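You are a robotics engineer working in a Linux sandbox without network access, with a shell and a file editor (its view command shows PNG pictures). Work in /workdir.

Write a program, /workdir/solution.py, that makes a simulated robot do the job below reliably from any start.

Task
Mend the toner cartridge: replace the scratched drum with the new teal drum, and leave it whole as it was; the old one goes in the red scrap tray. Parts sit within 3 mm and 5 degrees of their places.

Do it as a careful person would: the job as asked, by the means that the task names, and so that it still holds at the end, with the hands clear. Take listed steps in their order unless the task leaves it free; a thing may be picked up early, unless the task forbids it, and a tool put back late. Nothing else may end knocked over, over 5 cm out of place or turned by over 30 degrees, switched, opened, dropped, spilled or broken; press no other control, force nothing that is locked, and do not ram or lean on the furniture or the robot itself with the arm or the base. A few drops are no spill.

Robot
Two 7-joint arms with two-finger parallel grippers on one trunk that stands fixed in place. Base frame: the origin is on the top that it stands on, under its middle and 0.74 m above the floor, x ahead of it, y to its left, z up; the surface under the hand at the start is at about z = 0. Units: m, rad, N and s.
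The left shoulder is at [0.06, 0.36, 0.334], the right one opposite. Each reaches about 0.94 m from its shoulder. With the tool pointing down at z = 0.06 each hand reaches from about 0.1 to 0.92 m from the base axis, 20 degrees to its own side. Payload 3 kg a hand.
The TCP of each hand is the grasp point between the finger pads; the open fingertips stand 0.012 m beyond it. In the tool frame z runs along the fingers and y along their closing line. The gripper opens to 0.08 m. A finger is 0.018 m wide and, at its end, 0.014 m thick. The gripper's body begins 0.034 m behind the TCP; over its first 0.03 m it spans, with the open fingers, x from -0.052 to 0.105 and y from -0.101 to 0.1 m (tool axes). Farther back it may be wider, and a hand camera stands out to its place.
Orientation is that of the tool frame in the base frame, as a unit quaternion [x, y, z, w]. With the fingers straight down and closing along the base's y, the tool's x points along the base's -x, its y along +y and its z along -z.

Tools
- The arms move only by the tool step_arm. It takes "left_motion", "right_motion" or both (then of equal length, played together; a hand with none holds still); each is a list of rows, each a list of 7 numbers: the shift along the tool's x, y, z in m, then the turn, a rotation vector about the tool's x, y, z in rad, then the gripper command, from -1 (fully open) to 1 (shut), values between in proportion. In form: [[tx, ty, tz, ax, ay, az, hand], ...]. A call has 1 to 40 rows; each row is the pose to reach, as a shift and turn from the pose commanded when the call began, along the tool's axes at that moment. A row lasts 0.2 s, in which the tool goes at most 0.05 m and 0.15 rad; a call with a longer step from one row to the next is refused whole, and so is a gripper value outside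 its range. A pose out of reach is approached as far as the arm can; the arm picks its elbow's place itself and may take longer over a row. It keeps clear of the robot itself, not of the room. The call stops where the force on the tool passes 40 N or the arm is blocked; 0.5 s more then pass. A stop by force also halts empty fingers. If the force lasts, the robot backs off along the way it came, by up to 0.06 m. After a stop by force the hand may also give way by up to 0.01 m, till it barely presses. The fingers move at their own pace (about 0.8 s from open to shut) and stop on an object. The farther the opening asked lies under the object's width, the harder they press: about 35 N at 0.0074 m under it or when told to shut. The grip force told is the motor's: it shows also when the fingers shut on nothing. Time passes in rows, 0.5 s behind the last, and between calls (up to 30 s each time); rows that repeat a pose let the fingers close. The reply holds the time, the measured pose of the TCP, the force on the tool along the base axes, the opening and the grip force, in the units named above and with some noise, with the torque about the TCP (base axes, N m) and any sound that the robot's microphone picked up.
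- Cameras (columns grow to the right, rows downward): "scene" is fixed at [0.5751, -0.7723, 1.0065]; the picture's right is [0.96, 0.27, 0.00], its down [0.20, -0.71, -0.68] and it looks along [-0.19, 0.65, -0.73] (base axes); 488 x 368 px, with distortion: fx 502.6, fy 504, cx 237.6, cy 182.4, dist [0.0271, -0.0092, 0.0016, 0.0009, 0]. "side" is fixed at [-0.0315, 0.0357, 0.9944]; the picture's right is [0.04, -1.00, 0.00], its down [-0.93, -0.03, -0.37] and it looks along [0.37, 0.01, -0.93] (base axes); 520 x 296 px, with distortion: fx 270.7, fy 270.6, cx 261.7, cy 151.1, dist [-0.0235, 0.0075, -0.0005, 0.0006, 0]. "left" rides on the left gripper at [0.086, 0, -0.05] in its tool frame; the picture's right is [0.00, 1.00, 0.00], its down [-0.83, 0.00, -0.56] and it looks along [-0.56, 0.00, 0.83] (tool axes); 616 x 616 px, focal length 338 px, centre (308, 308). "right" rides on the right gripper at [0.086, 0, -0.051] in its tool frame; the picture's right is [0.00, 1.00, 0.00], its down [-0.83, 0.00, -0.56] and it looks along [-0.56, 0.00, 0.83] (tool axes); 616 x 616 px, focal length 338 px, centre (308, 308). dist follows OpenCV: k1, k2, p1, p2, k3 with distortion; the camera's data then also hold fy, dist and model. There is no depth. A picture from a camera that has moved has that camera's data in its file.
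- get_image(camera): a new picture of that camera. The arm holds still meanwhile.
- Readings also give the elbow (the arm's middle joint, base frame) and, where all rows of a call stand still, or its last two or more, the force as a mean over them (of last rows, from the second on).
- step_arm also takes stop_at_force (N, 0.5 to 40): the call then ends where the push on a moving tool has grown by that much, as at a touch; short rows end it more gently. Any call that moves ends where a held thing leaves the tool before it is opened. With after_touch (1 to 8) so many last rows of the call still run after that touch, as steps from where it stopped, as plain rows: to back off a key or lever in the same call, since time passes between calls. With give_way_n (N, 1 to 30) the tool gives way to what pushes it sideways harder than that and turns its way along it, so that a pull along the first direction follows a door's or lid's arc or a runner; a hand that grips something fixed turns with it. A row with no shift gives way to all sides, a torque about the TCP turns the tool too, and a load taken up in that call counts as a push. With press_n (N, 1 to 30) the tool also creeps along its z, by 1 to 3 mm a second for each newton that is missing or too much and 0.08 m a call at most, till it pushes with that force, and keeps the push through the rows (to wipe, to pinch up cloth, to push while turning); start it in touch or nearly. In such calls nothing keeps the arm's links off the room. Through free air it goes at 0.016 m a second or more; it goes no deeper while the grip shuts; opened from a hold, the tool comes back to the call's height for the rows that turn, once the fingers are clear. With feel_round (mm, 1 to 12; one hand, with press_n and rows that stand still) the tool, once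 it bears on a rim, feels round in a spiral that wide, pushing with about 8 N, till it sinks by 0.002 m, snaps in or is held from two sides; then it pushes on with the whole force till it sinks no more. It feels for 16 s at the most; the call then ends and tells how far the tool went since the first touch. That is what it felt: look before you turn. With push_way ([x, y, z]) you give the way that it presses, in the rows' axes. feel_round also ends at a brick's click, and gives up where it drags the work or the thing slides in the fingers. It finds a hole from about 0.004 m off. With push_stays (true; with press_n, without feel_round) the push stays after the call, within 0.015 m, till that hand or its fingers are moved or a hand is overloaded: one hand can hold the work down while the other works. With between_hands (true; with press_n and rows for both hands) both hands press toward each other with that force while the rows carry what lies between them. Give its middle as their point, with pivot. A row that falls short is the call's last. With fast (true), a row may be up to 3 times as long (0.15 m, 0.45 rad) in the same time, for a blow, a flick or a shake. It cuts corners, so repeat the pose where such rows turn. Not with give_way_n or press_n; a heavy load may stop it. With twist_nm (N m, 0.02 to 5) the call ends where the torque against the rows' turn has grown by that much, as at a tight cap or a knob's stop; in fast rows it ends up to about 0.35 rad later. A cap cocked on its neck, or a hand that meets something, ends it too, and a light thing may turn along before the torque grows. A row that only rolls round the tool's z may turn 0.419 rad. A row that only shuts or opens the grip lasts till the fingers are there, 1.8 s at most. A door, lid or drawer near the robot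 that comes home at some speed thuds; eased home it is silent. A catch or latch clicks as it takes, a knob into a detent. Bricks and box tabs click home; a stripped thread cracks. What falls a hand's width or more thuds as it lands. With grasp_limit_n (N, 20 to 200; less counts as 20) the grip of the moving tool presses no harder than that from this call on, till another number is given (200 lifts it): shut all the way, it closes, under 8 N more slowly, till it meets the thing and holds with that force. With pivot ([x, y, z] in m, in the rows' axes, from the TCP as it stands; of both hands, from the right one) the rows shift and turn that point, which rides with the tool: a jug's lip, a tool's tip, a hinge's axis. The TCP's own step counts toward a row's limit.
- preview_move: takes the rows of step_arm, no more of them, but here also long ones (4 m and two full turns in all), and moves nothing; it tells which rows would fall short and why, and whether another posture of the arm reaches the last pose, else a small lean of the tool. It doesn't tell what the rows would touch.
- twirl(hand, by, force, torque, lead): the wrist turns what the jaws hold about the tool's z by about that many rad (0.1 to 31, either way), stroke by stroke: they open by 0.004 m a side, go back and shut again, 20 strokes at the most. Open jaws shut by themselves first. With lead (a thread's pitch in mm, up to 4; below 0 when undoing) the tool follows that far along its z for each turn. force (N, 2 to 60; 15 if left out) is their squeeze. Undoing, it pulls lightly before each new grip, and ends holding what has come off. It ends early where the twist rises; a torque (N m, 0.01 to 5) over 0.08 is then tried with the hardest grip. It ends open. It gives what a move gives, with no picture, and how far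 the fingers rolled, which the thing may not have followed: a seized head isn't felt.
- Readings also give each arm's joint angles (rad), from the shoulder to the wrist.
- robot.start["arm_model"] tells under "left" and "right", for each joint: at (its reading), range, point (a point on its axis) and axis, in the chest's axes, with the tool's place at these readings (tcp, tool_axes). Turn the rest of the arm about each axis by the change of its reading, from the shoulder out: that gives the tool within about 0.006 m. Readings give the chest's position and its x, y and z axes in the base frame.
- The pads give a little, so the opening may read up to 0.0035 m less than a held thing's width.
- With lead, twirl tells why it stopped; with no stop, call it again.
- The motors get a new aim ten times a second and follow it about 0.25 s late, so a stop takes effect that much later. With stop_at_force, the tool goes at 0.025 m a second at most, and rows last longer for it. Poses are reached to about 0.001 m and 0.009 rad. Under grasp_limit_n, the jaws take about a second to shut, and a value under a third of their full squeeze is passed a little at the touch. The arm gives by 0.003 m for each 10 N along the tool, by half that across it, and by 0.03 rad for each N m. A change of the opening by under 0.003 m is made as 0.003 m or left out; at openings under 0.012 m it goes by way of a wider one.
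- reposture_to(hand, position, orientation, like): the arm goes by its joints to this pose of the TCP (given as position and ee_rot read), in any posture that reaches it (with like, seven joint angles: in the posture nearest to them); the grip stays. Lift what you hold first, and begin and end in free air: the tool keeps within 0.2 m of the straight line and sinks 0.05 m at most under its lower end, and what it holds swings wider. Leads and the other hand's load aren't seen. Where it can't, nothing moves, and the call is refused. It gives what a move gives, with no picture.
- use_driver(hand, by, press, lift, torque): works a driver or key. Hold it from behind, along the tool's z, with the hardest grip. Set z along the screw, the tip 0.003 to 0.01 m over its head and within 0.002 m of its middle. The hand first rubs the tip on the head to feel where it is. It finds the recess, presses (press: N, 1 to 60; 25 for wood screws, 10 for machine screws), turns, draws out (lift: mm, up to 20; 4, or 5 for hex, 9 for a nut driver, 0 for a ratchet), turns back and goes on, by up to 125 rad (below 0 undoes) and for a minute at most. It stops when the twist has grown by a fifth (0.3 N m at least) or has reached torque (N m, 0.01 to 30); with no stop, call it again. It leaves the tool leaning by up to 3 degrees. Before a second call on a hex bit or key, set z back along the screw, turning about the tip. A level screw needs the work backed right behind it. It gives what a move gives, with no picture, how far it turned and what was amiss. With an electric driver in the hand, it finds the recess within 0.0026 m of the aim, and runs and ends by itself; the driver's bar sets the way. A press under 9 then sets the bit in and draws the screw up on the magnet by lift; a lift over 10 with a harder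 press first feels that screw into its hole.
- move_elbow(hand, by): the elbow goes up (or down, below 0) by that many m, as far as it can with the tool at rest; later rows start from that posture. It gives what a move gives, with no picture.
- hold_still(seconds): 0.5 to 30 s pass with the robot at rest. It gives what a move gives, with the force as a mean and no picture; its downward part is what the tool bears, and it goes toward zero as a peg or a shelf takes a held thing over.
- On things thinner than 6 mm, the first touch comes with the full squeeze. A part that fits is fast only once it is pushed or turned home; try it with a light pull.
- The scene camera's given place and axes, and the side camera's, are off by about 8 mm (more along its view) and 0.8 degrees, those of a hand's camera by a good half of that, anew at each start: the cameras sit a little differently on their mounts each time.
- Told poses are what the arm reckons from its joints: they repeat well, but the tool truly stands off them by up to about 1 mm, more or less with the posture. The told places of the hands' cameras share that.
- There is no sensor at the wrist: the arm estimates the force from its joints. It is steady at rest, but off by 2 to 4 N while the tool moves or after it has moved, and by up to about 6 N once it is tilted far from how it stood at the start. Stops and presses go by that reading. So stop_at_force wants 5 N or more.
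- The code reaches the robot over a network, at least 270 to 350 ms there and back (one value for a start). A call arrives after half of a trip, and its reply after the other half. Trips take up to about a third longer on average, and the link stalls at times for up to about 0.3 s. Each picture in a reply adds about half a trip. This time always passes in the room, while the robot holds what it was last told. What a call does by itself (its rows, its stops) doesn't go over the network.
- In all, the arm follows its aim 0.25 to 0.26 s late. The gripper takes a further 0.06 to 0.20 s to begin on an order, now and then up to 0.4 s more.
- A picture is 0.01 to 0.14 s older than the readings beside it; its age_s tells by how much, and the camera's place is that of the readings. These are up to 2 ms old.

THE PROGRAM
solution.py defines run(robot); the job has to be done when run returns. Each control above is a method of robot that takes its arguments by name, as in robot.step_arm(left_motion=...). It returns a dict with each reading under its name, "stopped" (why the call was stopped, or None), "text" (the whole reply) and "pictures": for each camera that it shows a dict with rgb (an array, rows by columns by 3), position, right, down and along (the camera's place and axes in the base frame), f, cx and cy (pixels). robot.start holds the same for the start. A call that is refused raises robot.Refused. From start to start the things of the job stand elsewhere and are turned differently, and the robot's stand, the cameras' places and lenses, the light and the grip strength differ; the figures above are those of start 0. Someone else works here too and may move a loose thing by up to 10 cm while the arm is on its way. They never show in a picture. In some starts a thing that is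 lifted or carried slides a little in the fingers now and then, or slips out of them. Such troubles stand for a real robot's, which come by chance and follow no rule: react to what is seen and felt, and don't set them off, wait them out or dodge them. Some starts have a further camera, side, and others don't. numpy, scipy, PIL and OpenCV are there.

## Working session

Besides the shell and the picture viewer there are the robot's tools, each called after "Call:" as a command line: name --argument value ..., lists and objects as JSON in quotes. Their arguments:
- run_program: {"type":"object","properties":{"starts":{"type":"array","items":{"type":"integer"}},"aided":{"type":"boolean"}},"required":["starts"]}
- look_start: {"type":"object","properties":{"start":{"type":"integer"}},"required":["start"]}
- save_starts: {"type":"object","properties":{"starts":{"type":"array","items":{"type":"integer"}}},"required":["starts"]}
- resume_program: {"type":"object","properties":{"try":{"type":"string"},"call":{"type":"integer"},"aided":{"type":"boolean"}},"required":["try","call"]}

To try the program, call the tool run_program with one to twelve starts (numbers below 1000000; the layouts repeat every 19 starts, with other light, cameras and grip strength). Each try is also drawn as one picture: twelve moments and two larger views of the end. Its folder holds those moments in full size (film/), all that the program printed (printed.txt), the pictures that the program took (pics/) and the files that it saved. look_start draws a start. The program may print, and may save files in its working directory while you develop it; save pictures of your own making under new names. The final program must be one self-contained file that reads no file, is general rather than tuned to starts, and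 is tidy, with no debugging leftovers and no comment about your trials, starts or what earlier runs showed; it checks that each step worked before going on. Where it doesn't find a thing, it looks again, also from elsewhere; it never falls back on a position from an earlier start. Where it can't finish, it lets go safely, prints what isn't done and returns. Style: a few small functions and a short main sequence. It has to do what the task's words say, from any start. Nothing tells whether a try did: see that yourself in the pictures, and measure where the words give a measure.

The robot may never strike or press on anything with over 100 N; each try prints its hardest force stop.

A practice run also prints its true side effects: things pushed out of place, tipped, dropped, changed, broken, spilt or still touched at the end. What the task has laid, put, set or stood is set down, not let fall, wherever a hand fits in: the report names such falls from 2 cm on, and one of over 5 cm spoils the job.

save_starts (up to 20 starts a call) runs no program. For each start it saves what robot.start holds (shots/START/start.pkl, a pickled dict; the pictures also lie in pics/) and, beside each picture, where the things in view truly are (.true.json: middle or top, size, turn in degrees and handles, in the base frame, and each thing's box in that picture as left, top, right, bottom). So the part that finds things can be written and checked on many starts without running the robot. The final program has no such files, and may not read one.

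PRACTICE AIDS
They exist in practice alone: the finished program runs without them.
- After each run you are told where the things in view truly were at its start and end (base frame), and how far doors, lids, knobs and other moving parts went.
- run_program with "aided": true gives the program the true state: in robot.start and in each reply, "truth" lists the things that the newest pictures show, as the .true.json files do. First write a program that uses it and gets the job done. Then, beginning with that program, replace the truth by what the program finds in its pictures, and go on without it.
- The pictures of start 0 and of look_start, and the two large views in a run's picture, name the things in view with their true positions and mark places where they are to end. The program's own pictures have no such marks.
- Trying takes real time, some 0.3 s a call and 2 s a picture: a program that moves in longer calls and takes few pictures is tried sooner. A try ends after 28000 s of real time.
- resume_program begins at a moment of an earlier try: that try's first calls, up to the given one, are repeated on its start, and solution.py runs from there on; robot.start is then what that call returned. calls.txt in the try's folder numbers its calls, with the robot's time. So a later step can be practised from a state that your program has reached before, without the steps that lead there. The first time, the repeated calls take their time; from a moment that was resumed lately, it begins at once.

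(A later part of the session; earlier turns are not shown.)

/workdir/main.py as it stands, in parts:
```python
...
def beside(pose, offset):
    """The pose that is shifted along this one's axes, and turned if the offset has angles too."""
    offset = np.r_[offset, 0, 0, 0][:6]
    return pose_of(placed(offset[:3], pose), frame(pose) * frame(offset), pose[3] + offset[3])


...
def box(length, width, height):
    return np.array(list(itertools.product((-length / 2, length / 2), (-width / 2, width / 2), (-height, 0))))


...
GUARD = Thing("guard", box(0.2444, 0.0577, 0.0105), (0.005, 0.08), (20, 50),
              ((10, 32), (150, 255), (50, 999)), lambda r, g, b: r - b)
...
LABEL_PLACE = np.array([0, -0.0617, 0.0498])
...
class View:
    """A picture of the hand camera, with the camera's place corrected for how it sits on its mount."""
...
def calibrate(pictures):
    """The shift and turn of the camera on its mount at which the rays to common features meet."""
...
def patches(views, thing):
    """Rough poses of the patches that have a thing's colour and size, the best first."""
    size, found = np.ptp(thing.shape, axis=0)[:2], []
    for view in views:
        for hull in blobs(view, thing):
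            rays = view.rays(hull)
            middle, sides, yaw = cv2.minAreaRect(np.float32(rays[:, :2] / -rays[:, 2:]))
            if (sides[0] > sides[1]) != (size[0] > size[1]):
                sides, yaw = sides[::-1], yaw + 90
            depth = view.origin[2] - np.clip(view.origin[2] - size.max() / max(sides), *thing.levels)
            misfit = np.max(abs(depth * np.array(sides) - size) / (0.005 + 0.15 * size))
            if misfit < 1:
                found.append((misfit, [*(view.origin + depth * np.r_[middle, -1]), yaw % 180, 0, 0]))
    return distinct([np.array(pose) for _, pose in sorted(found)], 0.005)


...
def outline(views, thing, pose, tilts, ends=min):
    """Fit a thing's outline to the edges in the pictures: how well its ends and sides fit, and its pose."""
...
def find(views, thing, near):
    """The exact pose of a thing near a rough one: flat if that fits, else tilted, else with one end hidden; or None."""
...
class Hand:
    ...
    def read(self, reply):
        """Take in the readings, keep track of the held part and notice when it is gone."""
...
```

```bash
cd /workdir; cp main.py solution.py; cat slips.py; for r in $(ls runs | cut -c1-3 | sort -u); do python3 slips.py $r 2>/dev/null; done | cut -c1-220 | head -120
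```

```text
import pickle,sys,glob,numpy as np,os
from scipy.spatial.transform import Rotation as Rot
np.set_printoptions(precision=1,suppress=True,linewidth=250)
W={'drum guard':13.3,'bearing cap':25.2,'scratched drum':22.4,'new teal drum':22.7}
for r in [r for a in sys.argv[1:] for r in sorted(glob.glob('runs/'+a+'*'))]:
    if not os.path.exists(r+'/log.pkl'): continue
    d=pickle.load(open(r+'/log.pkl','rb')); held=None; out=[]; tot=0; nc=0
    for e in d['log']:
        if 'right_position' not in e or not e.get('truth'): continue
        p=np.array(e['right_position']); R=Rot.from_quat(e['right_ee_rot']); o=e['right_opening']*1000
        if e['stack'].endswith('grasp>jaws') and 'slide' not in e['stack'] and o>5:
            c=[t for t in e['truth'] if t['name'] in W and abs(W[t['name']]-o)<2]
            if c:
                t=min(c,key=lambda t:np.linalg.norm(t['centre']-p)); held=(t['name'],R.inv().apply(t['centre']-p),t.get('tilt',0),e['time']); nc+=1
            continue
        if held:
            if 'release' in e['stack']: tot+=e['time']-held[3]; held=None; continue
            c=[t for t in e['truth'] if t['name']==held[0]]
            if not c: continue
            t=min(c,key=lambda t:np.linalg.norm(t['centre']-p)); rel=R.inv().apply(t['centre']-p); dl=(rel-held[1])*1000
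            dt=t.get('tilt',0)-held[2] if 'teal' not in held[0] and 'scr' not in held[0] else 0
            if o<W[held[0]]-6:
                out.append(f"DROP {held[0][-5:]} n{e['n']} t+{e['time']-held[3]:.0f} {e['stack'][-22:]} at{np.array(t['centre'])*1000} {t['yaw']:.0f}/{t.get('tilt',0):.0f}"); tot+=e['time']-held[3]; held=None
            elif (np.abs(dl).max()>2.2 or abs(dt)>4):
                out.append(f"slide {held[0][-5:]} n{e['n']} t+{e['time']-held[3]:.0f} {e['stack'][-22:]} d{dl} tilt{t.get('tilt',0):.0f}"); held=(held[0],rel,t.get('tilt',0),held[3])
    print(r[5:],nc,'carries',*['\n     '+x for x in out])
025_start0 2 carries
026_start0 6 carries
027_start0 3 carries
027_start1 2 carries 
     slide guard n42 t+20 down>hover>travel>move d[ 9.1  0.9 -0. ] tilt2
027_start10 7 carries
027_start13 4 carries 
     slide guard n30 t+22 down>hover>travel>move d[-3.9  1.6 -0.7] tilt18 
     slide guard n31 t+23 ff>set_down>hover>move d[ 1.5 -0.8 -0.8] tilt10
028_start0 1 carries 
     slide guard n28 t+13 uard_off>pull_off>move d[-0.5  0.9 10.3] tilt1 
     DROP guard n29 t+14 uard_off>pull_off>move at[207.  40.  58.] -90/0
028_start1 2 carries 
     DROP guard n47 t+27 ff>set_down>hover>move at[289. 410.  15.] 0/0
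028_start10 6 carries
028_start13 7 carries
032_start0 5 carries 
     DROP  drum n175 t+4 down>hover>travel>move at[211.  53.  43.] -96/173
032_start1 1 carries 
     slide guard n82 t+12 bring>pull_off>move d[0.1 0.3 6.3] tilt0
032_start10 9 carries
032_start12 8 carries
032_start2 7 carries 
     slide  drum n144 t+9 bring>set_down>lower d[0.6 0.1 4.2] tilt15
032_start5 7 carries 
     slide g cap n76 t+20 ok>picture>travel>move d[ 0.1 -0.3  0.6] tilt10 
     slide g cap n80 t+25 down>hover>travel>move d[-0.5  0.8  2.5] tilt0
033_start0 8 carries 
     slide g cap n112 t+25 bring>set_down>feel d[ 0.2 -0.1  2.2] tilt0
033_start1 9 carries 
     slide guard n74 t+23 down>hover>travel>move d[ 5.3 -2.5  3.5] tilt16 
     slide guard n76 t+27 down>hover>travel>move d[14.1  3.8  4.5] tilt9 
     slide guard n78 t+32 ree_hand>set_down>feel d[ 2.2 -1.5 -3. ] tilt0 
     slide g cap n252 t+27 ush_home>set_down>feel d[-0.1 -0.4  2.4] tilt0
033_start12 9 carries 
     slide guard n257 t+8 down>hover>travel>move d[ 4.5 -0.   1.4] tilt24 
     slide guard n259 t+15 down>hover>travel>move d[-2.8  0.1 -0.5] tilt10 
     slide guard n261 t+20 ree_hand>set_down>feel d[-1.7 -0.2 -0.3] tilt0
033_start13 8 carries
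033_start14 8 carries 
     slide guard n45 t+23 down>hover>travel>move d[-0.1 -0.2  7.3] tilt0
033_start17 8 carries
033_start18 9 carries 
     DROP guard n255 t+4 down>hover>travel>move at[103.  80.  15.] -90/0 
     slide guard n277 t+4 down>hover>travel>move d[ 1.3 -0.   5.4] tilt0
033_start2 8 carries
033_start3 10 carries 
     slide  drum n143 t+5 down>hover>travel>move d[ 0.2 -0.5  3.2] tilt15 
     DROP  drum n179 t+4 down>hover>travel>move at[218.  37.  46.] -90/21 
     DROP  drum n215 t+2 bring>move at[219.  36.  45.] -90/4 
     slide guard n328 t+4 down>hover>travel>move d[ 0.1 -0.1  5.5] tilt0
033_start5 3 carries 
     slide g cap n110 t+8 down>hover>travel>move d[-0.4 -0.  -0.3] tilt8
033_start6 3 carries 
     slide g cap n138 t+8 down>hover>travel>move d[-0.1 -0.1 -0.2] tilt8
033_start7 7 carries
035_start1 9 carries 
     DROP  drum n204 t+4 down>hover>travel>move at[99. 51. 48.] -88/69
035_start10 8 carries
035_start12 8 carries 
     slide guard n265 t+5 down>hover>travel>move d[ 0.4 -0.7  5.4] tilt0
035_start13 9 carries
035_start3 4 carries 
     DROP  drum n154 t+4 down>hover>travel>move at[386.  38.  13.] -91/127
035_start5 8 carries
035_start6 6 carries
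035_start7 6 carries
036_start2 9 carries 
     DROP  drum n149 t+7 down>hover>travel>move at[360.  91.  13.] -91/82
036_start7 7 carries 
     DROP  drum n161 t+7 down>hover>travel>move at[383.  41.  13.] -91/15
037_start11 4 carries 
     slide guard n69 t+23 bring>set_down>feel d[ 0.3 -0.4 10.7] tilt0 
     DROP  drum n165 t+6 down>hover>travel>move at[258.  40.  79.] -90/17
037_start12 9 carries 
     DROP  drum n159 t+7 down>hover>travel>move at[331.  38.  13.] -93/15 
     slide guard n314 t+5 down>hover>travel>move d[0.2 0.  3. ] tilt1
037_start14 11 carries 
     slide guard n61 t+22 down>hover>travel>move d[-0.5  0.5  5.6] tilt0 
     DROP  drum n195 t+6 down>hover>travel>move at[249.  49.  26.] -86/46 
     DROP  drum n212 t+2 bring>lift>move at[252.  46.  26.] -85/46 
     slide  drum n231 t+4 down>hover>travel>move d[ 0.6 -1.   4. ] tilt45 
     slide  drum n233 t+9 ush_home>set_down>feel d[-0.1  0.6 -3.9] tilt45 
     DROP guard n334 t+2 bring>lift>move at[322. 370.  15.] -60/0
037_start2 9 carries 
     DROP  drum n159 t+7 down>hover>travel>move at[380.  92.  13.] -89/35
037_start4 4 carries 
     DROP  drum n161 t+6 down>hover>travel>move at[297.  40.  13.] -87/69
037_start5 10 carries 
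     slide guard n78 t+22 down>hover>travel>move d[-0.3  0.4  3.2] tilt0 
     DROP  drum n176 t+6 down>hover>travel>move at[241.  46.  13.] -89/38 
     DROP  drum n219 t+3 down>hover>travel>move at[243. -29.  14.] -90/45 
     slide guard n357 t+6 down>hover>travel>move d[0.5 0.2 4.7] tilt0
037_start6 8 carries 
     DROP  drum n237 t+6 down>hover>travel>move at[211.  30.  24.] -83/67 
     DROP  drum n259 t+3 down>hover>travel>move at[214.  23.  22.] -81/72
037_start7 8 carries 
     DROP  drum n171 t+7 down>hover>travel>move at[379.  39.  13.] -87/14
037_start8 7 carries 
     DROP  drum n209 t+6 down>hover>travel>move at[294. 103.  13.] -90/43
037_start9 9 carries 
     slide  drum n159 t+5 down>hover>travel>move d[ 0.3 -1.   3.7] tilt15 
     DROP  drum n195 t+7 down>hover>travel>move at[194.  72.  45.] -88/75
039_start1 7 carries
039_start12 7 carries
039_start14 9 carries 
     slide guard n59 t+13 mv>bring>pull_off>feel d[0.3 0.3 3.7] tilt0
039_start5 7 carries
039_start6 7 carries 
     DROP  drum n221 t+4 down>hover>travel>move at[231.  41.  27.] -93/3
040_start1 8 carries 
     slide  drum n229 t+2 ing_mv>bring>lift>move d[-0.5 -0.5 16.3] tilt5 
     DROP  drum n230 t+4 down>hover>travel>move at[200. 140.  13.] -95/139
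040_start12 7 carries
040_start14 7 carries
040_start5 10 carries
040_start6 6 carries
041_start1 8 carries 
     slide guard n101 t+23 down>hover>travel>move d[0.2 0.2 8.6] tilt0 
     slide  drum n190 t+7 ng>set_down>hover>move d[ 0.4 -0.3  2.2] tilt16
```

```bash
cd /workdir; python3 slips.py 042 043 044 045 046 047 051 2>/dev/null | cut -c1-160 | head -120; for f in runs/050_*/printed.txt; do echo $f; head -3 $f; done | cut -c1-100 | paste -sd' ' | fold -w 200
```

```text
042_start201 8 carries
042_start202 8 carries
042_start203 8 carries
042_start204 8 carries
042_start205 6 carries
042_start206 6 carries
042_start207 8 carries
042_start208 8 carries
042_start209 7 carries
042_start210 22 carries 
     slide g cap n340 t+12 me>set_down>hover>move d[ 1.  -2.3 -0.1] tilt3 
     slide g cap n375 t+22 ush_home>set_down>feel d[ 1.7 -1.2 -2.2] tilt4 
     slide g cap n401 t+11 down>hover>travel>move d[ 1.1 -2.3 -0.9] tilt3 
     slide g cap n522 t+4 down>hover>travel>move d[ 0.3 -2.3  0.1] tilt1 
     slide g cap n530 t+22 ush_home>set_down>feel d[ 1.8  0.2 -2.6] tilt4 
     slide g cap n585 t+6 me>set_down>hover>move d[ 1.2 -2.3  0.2] tilt0 
     slide guard n699 t+7 down>hover>travel>move d[1.7 1.2 2.5] tilt1 
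     slide guard n725 t+7 down>hover>travel>move d[1.1 1.7 2.3] tilt1 
     slide guard n752 t+9 me>set_down>hover>move d[1.5 1.  2.9] tilt1 
     slide guard n757 t+24 ree_hand>set_down>feel d[-1.5 -0.8 -2.6] tilt0 
     slide guard n777 t+8 down>hover>travel>move d[1.8 1.5 2.3] tilt1 
     slide guard n782 t+21 nd>set_down>hover>move d[-2.4 -1.3 -2.3] tilt1 
     slide guard n803 t+7 down>hover>travel>move d[0.8 1.6 2.7] tilt1
042_start211 8 carries
042_start6 6 carries
044_start210 6 carries
044_start214 8 carries
044_start215 6 carries
044_start219 8 carries 
     slide  drum n164 t+5 down>hover>travel>move d[-0.1 -0.8  2.9] tilt15
044_start229 7 carries
044_start234 6 carries 
     slide  drum n196 t+5 down>hover>travel>move d[0.  0.3 2.3] tilt15
044_start248 6 carries
044_start253 6 carries
046_start207 8 carries
046_start210 8 carries 
     slide g cap n260 t+10 down>hover>travel>move d[ 0.2 -2.5 -0.5] tilt3 
     slide guard n316 t+7 down>hover>travel>move d[1.8 0.6 2.4] tilt1
046_start211 8 carries 
     slide  drum n150 t+5 down>hover>travel>move d[-0.4 -0.6  4.7] tilt15
046_start214 8 carries
046_start215 8 carries
046_start219 9 carries 
     DROP  drum n198 t+2 bring>lift>move at[335. 100.  27.] -96/10
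046_start229 8 carries
047_start304 8 carries
047_start305 8 carries
047_start306 9 carries
047_start307 9 carries 
     DROP  drum n187 t+2 bring>lift>move at[330.  19.  27.] -95/4 
     slide g cap n261 t+4 down>hover>travel>move d[-0.5 -0.1  3.7] tilt0
047_start308 8 carries 
     slide guard n56 t+18 bring>pull_off>feel d[-0.3  0.1  5.9] tilt0 
     slide  drum n153 t+6 ng>set_down>hover>move d[-0.6  0.8  3.2] tilt15 
     slide  drum n184 t+4 down>hover>travel>move d[ 0.   0.2 -2.5] tilt7
047_start309 8 carries
047_start310 8 carries
047_start311 8 carries
047_start312 9 carries 
     DROP  drum n152 t+4 down>hover>travel>move at[292.  45.  13.] -90/102
047_start313 9 carries
047_start314 8 carries
047_start317 8 carries
051_start402 9 carries 
     DROP  drum n152 t+4 down>hover>travel>move at[196.  40.  34.] -90/45
runs/050_start400/printed.txt The cartridge is mended. runs/050_start401/printed.txt The cartridge is mended. runs/050_start402/printed.txt Trying again: the guard slipped out of the fingers Trying ag
ain: the fingers missed the guard Trying again: the fingers missed the guard runs/050_start403/printed.txt The cartridge is mended. runs/050_start404/printed.txt The cartridge is mended. runs/050_star
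t405/printed.txt Trying again: the guard slipped out of the fingers The cartridge is mended. runs/050_start406/printed.txt The cartridge is mended. runs/050_start407/printed.txt The cartridge is mende
d. runs/050_start408/printed.txt The cartridge is mended. runs/050_start409/printed.txt The cartridge is mended. runs/050_start410/printed.txt Trying again: the old drum slipped out of the fingers Try
ing again: the old drum lies where it cannot be gripped Trying again: the old drum slipped out of the fingers runs/050_start411/printed.txt The cartridge is mended.
```

View /workdir/runs/053_start2/film.png

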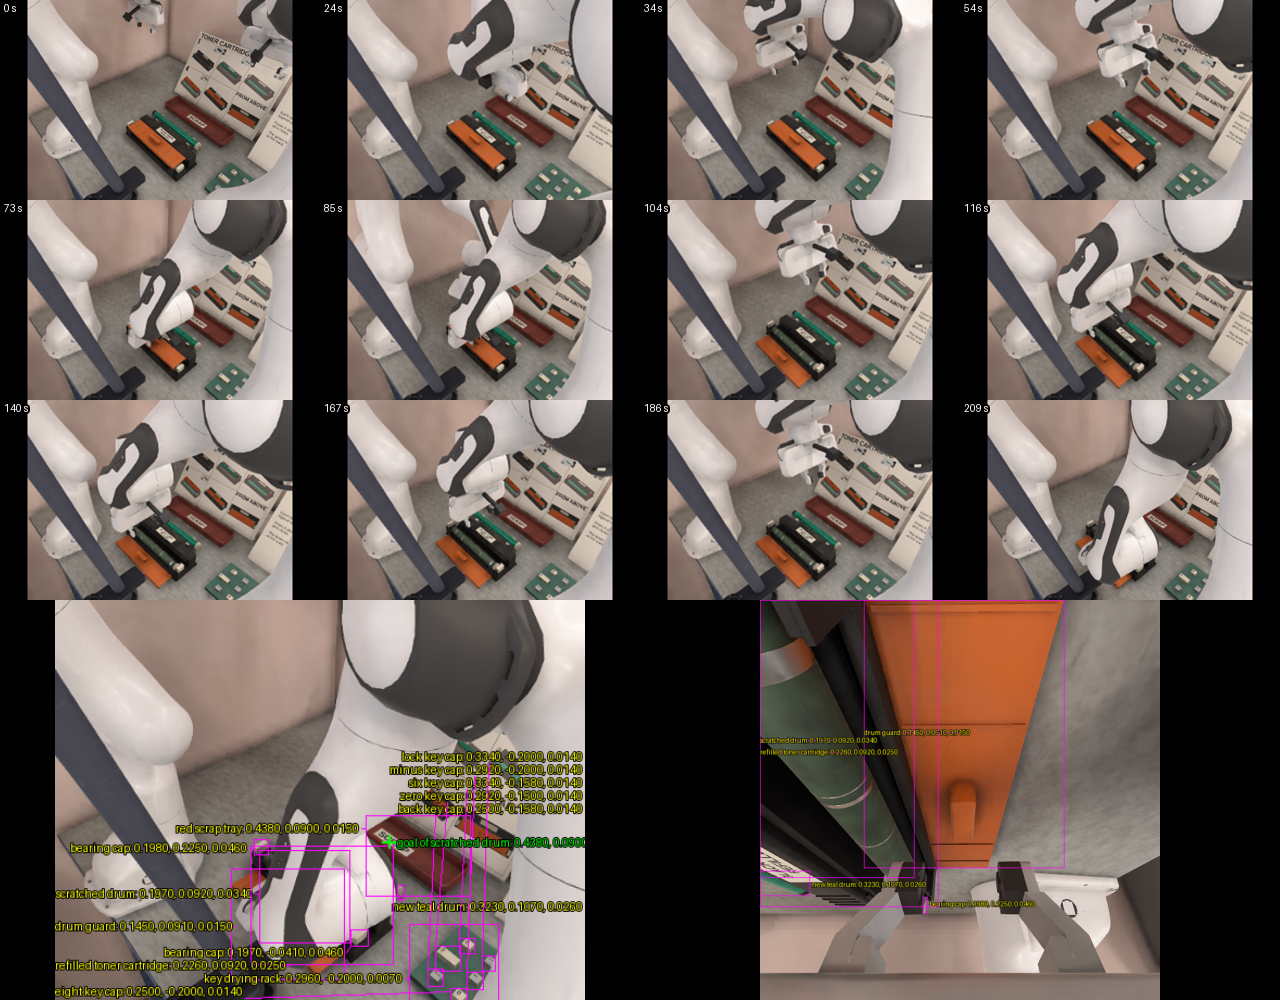

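```bash
cd /workdir; sed -n 50,100p runs/053_start2/calls.txt | tr '\n' ';'; python3 - <<'E'
from PIL import Image
import glob
W=Image.new('RGB',(4*400,2*400))
for i,s in enumerate((0,7,9,12,10,2,4,1)):
    fs=sorted(glob.glob(f'runs/053_start{s}/pics/*_right.png'))
    f={0:18,7:18,9:18,10:-1,2:-3,4:-1,1:-1,12:-10}[s]
    W.paste(Image.open(fs[f]).resize((400,400)),(i%4*400,i//4*400))
W.save('/tmp/m.png')
E
```

```text
50 79.0 s step_arm;51 85.2 s step_arm;52 88.5 s step_arm;53 90.9 s step_arm;54 93.1 s step_arm;55 97.5 s step_arm;56 99.1 s step_arm;57 101.1 s step_arm;58 103.5 s step_arm;59 104.6 s reposture_to;60 104.9 s get_image;61 107.7 s step_arm;62 108.0 s get_image;63 109.8 s step_arm;64 110.1 s get_image;65 112.4 s step_arm;66 113.5 s reposture_to;67 115.7 s step_arm;68 116.0 s get_image;69 117.9 s step_arm;70 118.2 s get_image;71 120.2 s step_arm;72 120.5 s get_image;73 122.3 s step_arm;74 122.6 s get_image;75 123.2 s preview_move;76 123.6 s preview_move;77 126.4 s step_arm;78 127.8 s step_arm;79 130.4 s step_arm;80 132.0 s step_arm;81 133.5 s step_arm;82 136.1 s step_arm;83 137.2 s reposture_to;84 139.8 s step_arm;85 140.1 s get_image;86 141.9 s step_arm;87 142.2 s get_image;88 144.1 s step_arm;89 144.4 s get_image;90 146.2 s step_arm;91 146.5 s get_image;92 147.1 s preview_move;93 147.4 s preview_move;94 147.7 s preview_move;95 148.1 s preview_move;96 151.0 s step_arm;97 152.4 s step_arm;98 154.9 s step_arm;99 156.6 s step_arm;100 158.0 s step_arm;
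```

View /tmp/m.png

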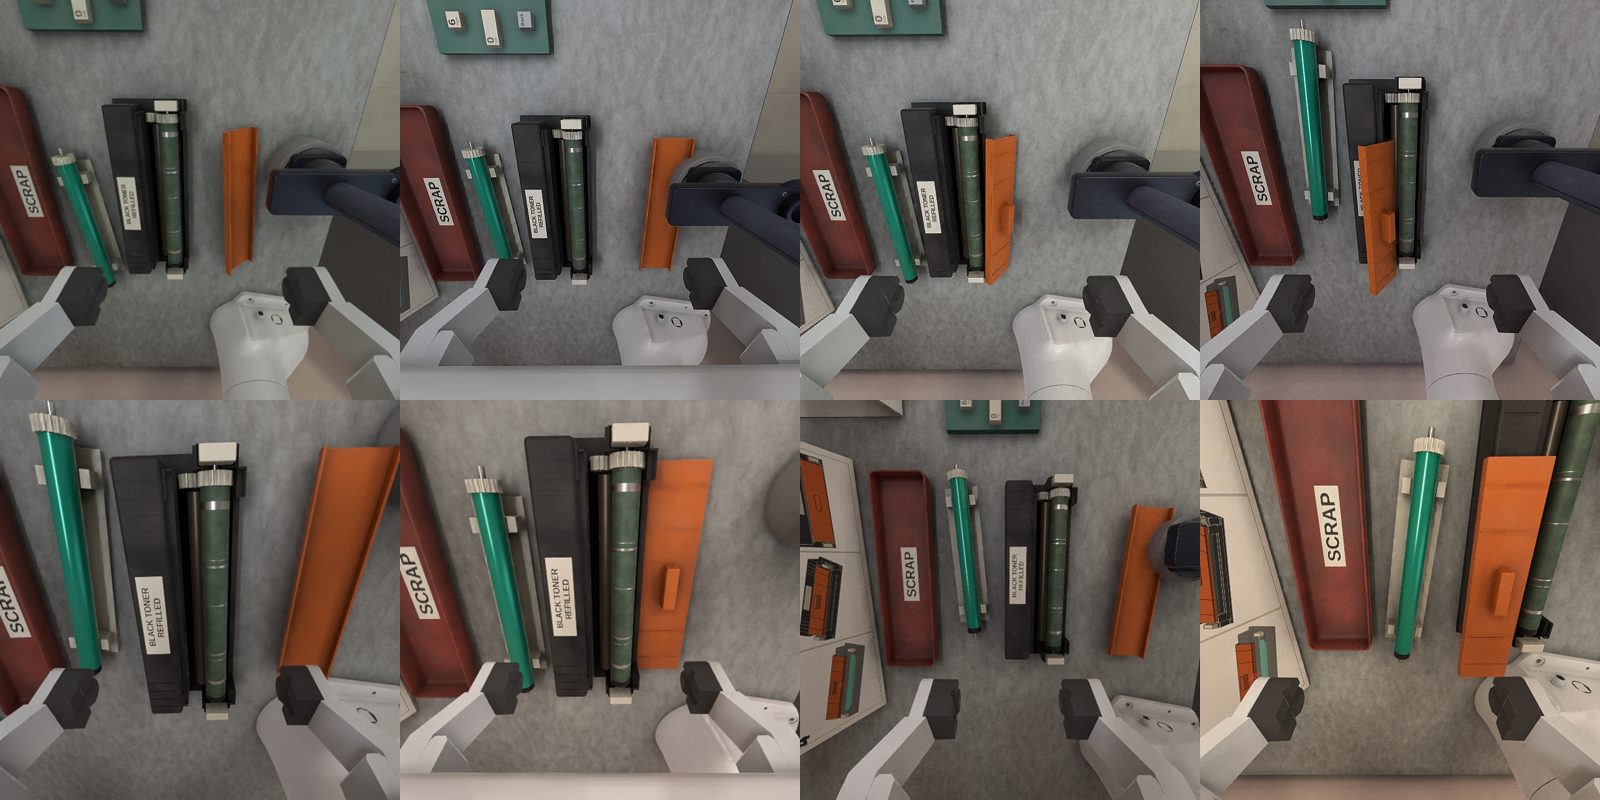

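```bash
cd /workdir; cat > ld.py <<'E'
import json,glob,pickle,os,numpy as np
from PIL import Image
def pic(f):
    p=json.load(open(f.replace('.png','.json'))); p={k:(np.array(v) if isinstance(v,list) else v) for k,v in p.items()}
    p['rgb']=np.array(Image.open(f).convert('RGB')); p['n']=int(f.split('/')[-1][:3]); return p
def load(run,M):
    ps=[pic(f) for f in sorted(glob.glob(f'runs/{run}/pics/*_right.png'))[1:]]
    c=f'/tmp/cal_{run}.pkl'
    if not os.path.exists(c):
        mount=M.calibrate(ps[:6]); gain=120/np.median([p['rgb'] for p in ps[:6]],axis=(0,1,2))
        vs=[M.View(p,mount,gain) for p in ps[:8]]
        body=M.beside(M.patches(vs[:6],M.GUARD)[0],-M.GUARD_SEAT)
        mount[2]+=M.find(vs[6:8],M.LABEL,M.beside(body,M.LABEL_PLACE))[2]-M.LABEL_PLACE[2]
        pickle.dump((mount,gain),open(c,'wb'))
    mount,gain=pickle.load(open(c,'rb'))
    return ps,mount,gain
E
cat > /tmp/odd.py <<'E'
import sys,importlib; sys.path.insert(0,'/workdir')
M=importlib.import_module(sys.argv[1]); from ld import *
from multiprocessing import Pool
np.set_printoptions(precision=3,suppress=True,linewidth=150)
T={0:(0.096,0.06,0.016,143),7:(0.055,0.052,0.015,180),9:(0.152,0.065,0.032,56),12:(0.182,0.097,0.052,55),10:(0.082,0.123,0.016,163),3:(0.103,0.06,0.015,180),2:(0.145,0.091,0.015,0)}
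def go(s):
    ps,mount,gain=load(f'053_start{s}',M); out=[f'start {s} true {T[s]}']
    L=open(f'runs/053_start{s}/calls.txt').read().split('\n')
    # first single picture after a reposture that follows the last drop
    ns=[p['n'] for p in ps]
    rep=[int(l.split()[0]) for l in L if 'reposture' in l]
    singles=[i for i,n in enumerate(ns) if n-1 in rep]
    i=singles[-1]+1
    for k in range(i,min(i+10,len(ps)-1),2):
        vs=[M.View(p,mount,gain) for p in ps[k:k+2]]
        near=np.array([T[s][0]+0.05,T[s][1],0.08,90,0,0])
        out.append(f"  {ns[k]} patches {len(M.patches(vs,M.GUARD))} {M.find(vs,M.GUARD,near)}")
    return '\n'.join(out)
print('\n'.join(Pool(4).map(go,T)))
E
python3 /tmp/odd.py main; nproc
```

```text
2multiprocessing.pool.RemoteTraceback: 
"""
Traceback (most recent call last):
  File "/tmp/odd.py", line 13, in go
    i=singles[-1]+1
      ~~~~~~~^^^^
IndexError: list index out of range
"""

The above exception was the direct cause of the following exception:

Traceback (most recent call last):
  File "/tmp/odd.py", line 19, in <module>
    print('\n'.join(Pool(4).map(go,T)))
                    ~~~~~~~~~~~^^^^^^
IndexError: list index out of range
```

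```bash
cd /workdir; for s in 0 1 2 3 4 7 8 9 10 11 12; do echo "$s: rep $(grep reposture runs/053_start$s/calls.txt | cut -d' ' -f1 | tr '\n' ' ') | img $(grep get_image runs/053_start$s/calls.txt | cut -d' ' -f1 | tail -n +13 | head -14| tr '\n' ' ') | pics $(ls runs/053_start$s/pics/*_right.png | xargs -n1 basename | cut -c1-3 | tail -n +14 | head -14 | tr '\n' ' ')"; done
```

```text
0: rep 5 32 40 61 92 122 152 178  | img 42 44 62 64 66 68 70 72 74 76 78 80 82 84  | pics 053 055 079 081 084 086 088 091 093 095 098 100 102 105 
1: rep 5 34 54 75 82 98 105 120 127 142 149  | img 56 58 76 78 80 84 86 99 101 103 107 109 121 123  | pics 067 069 093 095 098 102 105 120 123 125 130 132 146 148 
2: rep 5 32 38 59 66 83 102 123  | img 40 42 60 62 64 68 70 72 74 85 87 89 91 104  | pics 049 052 076 078 081 086 088 090 093 106 108 110 112 127 
3: rep 5 36 46 67  | img 31 33 48 50 68 70 72 74 76  | pics 040 042 060 062 087 089 092 094 096 
4: rep 5 32 40 61  | img 42 44 62  | pics 052 054 078 
7: rep 5 32 42 63 102 136 174 212  | img 44 46 64 66 68 70 72 74 76 78 80 82 84 86  | pics 054 056 081 083 086 088 090 093 095 097 100 102 104 107 
8: rep 5 32 42 63  | img 44 46 64 66 68 70 72  | pics 054 056 080 082 085 087 089 
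9: rep 5 32 38 59 86 112 142 168  | img 40 42 60 62 64 66 68 70 72 74 76 78 80 82  | pics 051 053 077 079 082 084 086 089 091 093 096 098 100 102 
10: rep 5 34 40 61  | img 42 44 62 64 66 68 70 72 74  | pics 052 054 078 080 083 085 087 090 092 
11: rep 5 32 42 63  | img 44 46 64 66 68 70 72  | pics 054 056 080 082 085 087 089 
12: rep 5 32 38 59 66 81 88 103 130 156  | img 40 42 60 62 64 68 70 82 84 86 90 92 104 106  | pics 051 053 077 079 082 086 089 103 106 108 113 115 129 131 
```

```bash
cd /workdir; python3 - <<'E'
import re
s=open('/tmp/odd.py').read()
s=s.replace("ns=[p['n'] for p in ps]","ns=[int(l.split()[0]) for l in L if 'get_image' in l]")
open('/tmp/odd.py','w').write(s)
E
time python3 /tmp/odd.py main
```

```text
start 0 true (0.096, 0.06, 0.016, 143)
  64 patches 1 None
  68 patches 1 [  0.087   0.059   0.021  95.112   4.097 -34.606]
  72 patches 0 None
  76 patches 1 [  0.089   0.053   0.027  94.169   0.12  -34.943]
  80 patches 0 None
start 7 true (0.055, 0.052, 0.015, 180)
  66 patches 2 None
  70 patches 1 [ 0.053  0.051  0.025 90.436  2.617  4.111]
  74 patches 2 None
  78 patches 2 [ 0.055  0.047  0.029 89.513  0.364  2.809]
  82 patches 2 None
start 9 true (0.152, 0.065, 0.032, 56)
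  62 patches 0 None
  66 patches 0 None
  70 patches 1 [  0.156   0.067   0.027  87.95    0.048 -51.875]
  74 patches 1 None
  78 patches 0 None
start 12 true (0.182, 0.097, 0.052, 55)
  106 patches 0 None
  110 patches 0 None
  114 patches 1 None
  118 patches 1 [  0.185   0.096   0.051  90.385  -0.25  -53.289]
  122 patches 0 None
start 10 true (0.082, 0.123, 0.016, 163)
  64 patches 4 None
  68 patches 1 [ 0.085  0.122  0.027 88.426  3.748 15.638]
  72 patches 3 [ 0.083  0.126  0.025 89.115  3.681 13.512]
start 3 true (0.103, 0.06, 0.015, 180)
  70 patches 3 [ 0.101  0.064  0.023 77.717  3.936  2.673]
  74 patches 3 [ 0.101  0.064  0.023 77.499  4.222  2.569]
start 2 true (0.145, 0.091, 0.015, 0)
  62 patches 2 [ 0.145  0.091  0.011 89.808  0.     0.   ]
  68 patches 2 [ 0.145  0.091  0.012 89.944  0.421  0.177]
  72 patches 2 None
  85 patches 2 [ 0.145  0.09   0.011 89.804  0.    -0.   ]
  89 patches 2 None
real	0m8.937s
user	0m15.572s
sys	0m0.541s
```

```bash
cd /workdir; cp main.py m9.py; python3 - <<'E'
s=open('m9.py').read()
s=s.replace("""    size, found = np.ptp(thing.shape, axis=0)[:2], []
""","""    size, found = np.ptp(thing.shape, axis=0)[:2], []
    tolerance = 0.005 + size * np.maximum(0.15, 1 - np.cos(np.radians(thing.tilts)))
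""")
s=s.replace("- size) / (0.005 + 0.15 * size))","- size) / tolerance)")
open('m9.py','w').write(s)
s=open('/tmp/odd.py').read()
s=s.replace("""{M.find(vs,M.GUARD,near)}")""","""{M.find(vs,M.GUARD,near)}")
        for roll in (0,-45,45):
            f=[M.outline(vs,M.GUARD,r+[0,0,0,0,0,roll],M.GUARD.tilts) for r in M.patches(vs,M.GUARD)]
            if f and k<i+4: b=max(f,key=lambda x:x[0]); out.append(f"       {roll} {b[0]:.2f} {b[1]}")""")
open('/tmp/odd2.py','w').write(s)
E
time python3 /tmp/odd2.py m9
```

```text
start 0 true (0.096, 0.06, 0.016, 143)
  64 patches 3 None
       0 0.38 [  0.087   0.061   0.02   94.919   4.31  -33.908]
       -45 0.27 [  0.091   0.059   0.021  94.034  -0.173 -46.413]
       45 0.20 [ 0.096  0.063  0.012 94.178  0.232 62.335]
  68 patches 2 [  0.087   0.059   0.021  95.112   4.097 -34.606]
       0 0.64 [  0.087   0.059   0.021  95.112   4.097 -34.606]
       -45 0.27 [  0.088   0.059   0.026  94.184   0.28  -34.939]
       45 0.21 [ 0.105  0.058  0.06  94.091 -0.19  63.257]
  72 patches 4 None
  76 patches 2 [  0.089   0.053   0.027  94.169   0.12  -34.943]
  80 patches 3 None
start 7 true (0.055, 0.052, 0.015, 180)
  66 patches 2 None
       0 0.34 [ 0.052  0.052  0.024 91.151  3.02   3.469]
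       -45 0.17 [  0.053   0.051   0.011  91.367   3.51  -29.664]
       45 0.32 [ 0.052  0.052  0.025 91.182  3.093  3.755]
  70 patches 1 [ 0.053  0.051  0.025 90.436  2.617  4.111]
       0 0.64 [ 0.053  0.051  0.025 90.436  2.617  4.111]
       -45 0.28 [  0.052   0.055   0.002  87.383  -4.704 -38.702]
       45 0.63 [ 0.054  0.051  0.026 90.498  2.906  4.89 ]
  74 patches 2 None
  78 patches 2 [ 0.055  0.047  0.029 89.513  0.364  2.809]
  82 patches 2 None
start 9 true (0.152, 0.065, 0.032, 56)
  62 patches 3 [  0.155   0.065   0.031  87.944  -0.065 -54.031]
       0 0.88 [  0.155   0.065   0.031  87.944  -0.065 -54.031]
       -45 0.80 [  0.155   0.065   0.031  87.942  -0.077 -54.022]
       45 0.21 [ 0.156  0.065  0.062 87.912  0.018 29.459]
  66 patches 1 None
       0 0.27 [ 0.152  0.066  0.053 87.979  0.259  7.098]
       -45 0.49 [  0.155   0.067   0.03   88.029   0.597 -53.744]
       45 0.12 [ 0.167  0.065  0.073 88.025  1.112 62.   ]
  70 patches 2 [  0.156   0.067   0.027  87.95    0.048 -51.875]
  74 patches 3 None
  78 patches 2 [  0.155   0.065   0.03   87.943  -0.282 -53.719]
start 12 true (0.182, 0.097, 0.052, 55)
  106 patches 2 None
       0 0.35 [  0.184   0.096   0.052  90.441  -0.461 -51.087]
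       -45 0.88 [  0.185   0.096   0.051  90.395  -0.332 -53.358]
       45 0.05 [ 0.191  0.096  0.089 90.38  -0.085 48.72 ]
  110 patches 2 [  0.185   0.098   0.051  90.278   0.754 -52.458]
       0 0.69 [  0.185   0.098   0.051  90.278   0.754 -52.458]
       -45 0.75 [  0.185   0.098   0.05   90.379   0.209 -52.911]
       45 0.16 [ 0.192  0.096  0.088 90.37   0.267 49.344]
  114 patches 1 None
  118 patches 1 [  0.185   0.096   0.051  90.385  -0.25  -53.289]
  122 patches 1 [  0.185   0.096   0.051  90.425  -0.657 -52.5  ]
start 10 true (0.082, 0.123, 0.016, 163)
  64 patches 4 None
       0 0.41 [ 0.085  0.125  0.025 88.902  4.043 17.048]
       -45 0.39 [ 0.081  0.125  0.023 90.509  7.259  1.05 ]
       45 0.41 [ 0.085  0.125  0.025 88.902  4.049 17.066]
  68 patches 1 [ 0.085  0.122  0.027 88.426  3.748 15.638]
       0 0.84 [ 0.085  0.122  0.027 88.426  3.748 15.638]
       -45 0.84 [ 0.085  0.122  0.027 88.418  3.728 15.567]
       45 0.84 [ 0.085  0.122  0.027 88.433  3.741 15.631]
  72 patches 3 [ 0.083  0.126  0.025 89.115  3.681 13.512]
start 3 true (0.103, 0.06, 0.015, 180)
  70 patches 3 [ 0.101  0.064  0.023 77.717  3.936  2.673]
       0 0.44 [ 0.101  0.064  0.023 77.704  3.913  2.661]
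       -45 0.61 [ 0.098  0.062  0.018 75.781  0.208  0.822]
       45 0.43 [ 0.101  0.064  0.023 77.713  3.935  2.664]
  74 patches 3 [ 0.101  0.064  0.023 77.499  4.222  2.569]
       0 0.49 [ 0.101  0.064  0.023 77.499  4.222  2.569]
       -45 0.63 [ 0.101  0.064  0.022 77.101  3.854  0.905]
       45 0.66 [ 0.101  0.064  0.023 77.407  3.987  2.404]
start 2 true (0.145, 0.091, 0.015, 0)
  62 patches 2 [ 0.145  0.091  0.011 89.808  0.     0.   ]
       0 0.72 [ 0.145  0.091  0.011 89.826  0.04  -0.116]
       -45 0.74 [ 0.145  0.091  0.011 89.831  0.091  0.01 ]
       45 0.74 [ 0.145  0.091  0.011 89.825  0.105 -0.09 ]
  68 patches 2 [ 0.145  0.091  0.012 89.944  0.421  0.177]
       0 0.75 [ 0.145  0.091  0.012 89.944  0.421  0.177]
       -45 0.74 [ 0.145  0.091  0.012 89.971  0.542  0.057]
       45 0.74 [ 0.145  0.091  0.012 89.947  0.505  0.206]
  72 patches 2 None
  85 patches 2 [ 0.145  0.09   0.011 89.804  0.    -0.   ]
  89 patches 2 None
real	0m23.888s
user	0m41.475s
sys	0m0.636s
```

```bash
cd /workdir; python3 - <<'E'
s=open('/tmp/odd.py').read()
s=s.replace("""{M.find(vs,M.GUARD,near)}")""","""")
        for name,th in (('box',M.GUARD),('flat',M.GUARD._replace(shape=M.box(0.2444,0.0595,0)))):
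            E=[]
            def ends(a,b): E.append((a,b)); return 1
            f=[M.outline(vs,th,r,M.GUARD.tilts,ends) for r in M.patches(vs,M.GUARD)]
            if f and k<i+4: j=int(np.argmax([x[0] for x in f])); out.append(f"       {name} sides {f[j][0]:.2f} ends {np.array(E[j])} {f[j][1]}")""").replace("min(i+10","min(i+4")
open('/tmp/odd3.py','w').write(s)
E
time python3 /tmp/odd3.py m9
```

```text
start 0 true (0.096, 0.06, 0.016, 143)
  64 patches 3 
       box sides 0.94 ends [0.519 0.029] [  0.088   0.062   0.026  94.208   0.217 -34.916]
       flat sides 0.94 ends [0.403 0.083] [  0.091   0.06    0.022  94.212   0.269 -25.314]
  68 patches 2 
       box sides 0.91 ends [0.648 0.638] [  0.087   0.059   0.021  95.112   4.097 -34.606]
       flat sides 1.00 ends [1.    0.372] [  0.091   0.058   0.021  94.458   1.31  -25.502]
start 7 true (0.055, 0.052, 0.015, 180)
  66 patches 2 
       box sides 0.50 ends [0.477 0.316] [ 0.052  0.052  0.025 91.158  3.079  3.681]
       flat sides 0.72 ends [0.575 0.137] [ 0.053  0.051  0.022 89.353  0.024 11.327]
  70 patches 1 
       box sides 0.74 ends [1.    0.642] [ 0.053  0.051  0.025 90.436  2.617  4.111]
       flat sides 0.74 ends [1.  0.4] [ 0.053  0.05   0.021 89.651  0.649 10.117]
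start 9 true (0.152, 0.065, 0.032, 56)
  62 patches 3 
       box sides 0.88 ends [0.935 0.957] [  0.155   0.065   0.031  87.944  -0.065 -54.031]
       flat sides 0.84 ends [0.437 0.206] [  0.159   0.063   0.029  87.747  -1.511 -44.264]
  66 patches 1 
       box sides 0.50 ends [0.288 0.268] [ 0.152  0.066  0.053 87.979  0.259  7.098]
       flat sides 0.59 ends [0.52  0.318] [  0.158   0.066   0.03   87.949  -0.595 -40.265]
start 12 true (0.182, 0.097, 0.052, 55)
  106 patches 2 
       box sides 0.50 ends [0.628 0.349] [  0.184   0.096   0.052  90.441  -0.461 -51.087]
       flat sides 0.55 ends [0.25  0.149] [  0.186   0.095   0.051  90.452  -0.709 -33.965]
  110 patches 2 
       box sides 0.89 ends [0.691 1.   ] [  0.185   0.098   0.051  90.278   0.754 -52.458]
       flat sides 0.91 ends [0.712 0.34 ] [  0.189   0.097   0.048  90.432  -1.44  -43.465]
start 10 true (0.082, 0.123, 0.016, 163)
  64 patches 4 
       box sides 0.41 ends [0.807 0.545] [ 0.085  0.125  0.025 88.902  4.043 17.048]
       flat sides 0.49 ends [0.85 0.52] [ 0.084  0.124  0.024 88.164  3.506 15.803]
  68 patches 1 
       box sides 0.84 ends [0.944 0.906] [ 0.085  0.122  0.027 88.426  3.748 15.638]
       flat sides 0.94 ends [0.944 0.885] [ 0.085  0.121  0.025 87.642  2.167 14.426]
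start 3 true (0.103, 0.06, 0.015, 180)
  70 patches 3 
       box sides 0.76 ends [0.409 0.766] [ 0.101  0.064  0.023 77.717  3.936  2.673]
       flat sides 0.86 ends [0.4   0.375] [ 0.102  0.062  0.021 76.683  1.894  9.945]
  74 patches 3 
       box sides 0.68 ends [0.489 0.797] [ 0.101  0.064  0.023 77.499  4.222  2.569]
       flat sides 0.86 ends [0.4   0.387] [ 0.102  0.062  0.021 76.361  1.583  9.27 ]
start 2 true (0.145, 0.091, 0.015, 0)
  62 patches 2 
       box sides 0.72 ends [0.927 0.926] [ 0.145  0.091  0.011 89.826  0.04  -0.116]
       flat sides 0.92 ends [0.95 0.53] [ 0.145  0.091  0.012 90.072  0.599 -5.531]
  68 patches 2 
       box sides 0.75 ends [0.927 0.912] [ 0.145  0.091  0.012 89.944  0.421  0.177]
       flat sides 0.72 ends [0.95 0.97] [ 0.145  0.09   0.01  89.652 -0.489 -0.624]
real	0m8.681s
user	0m13.867s
sys	0m0.681s
```

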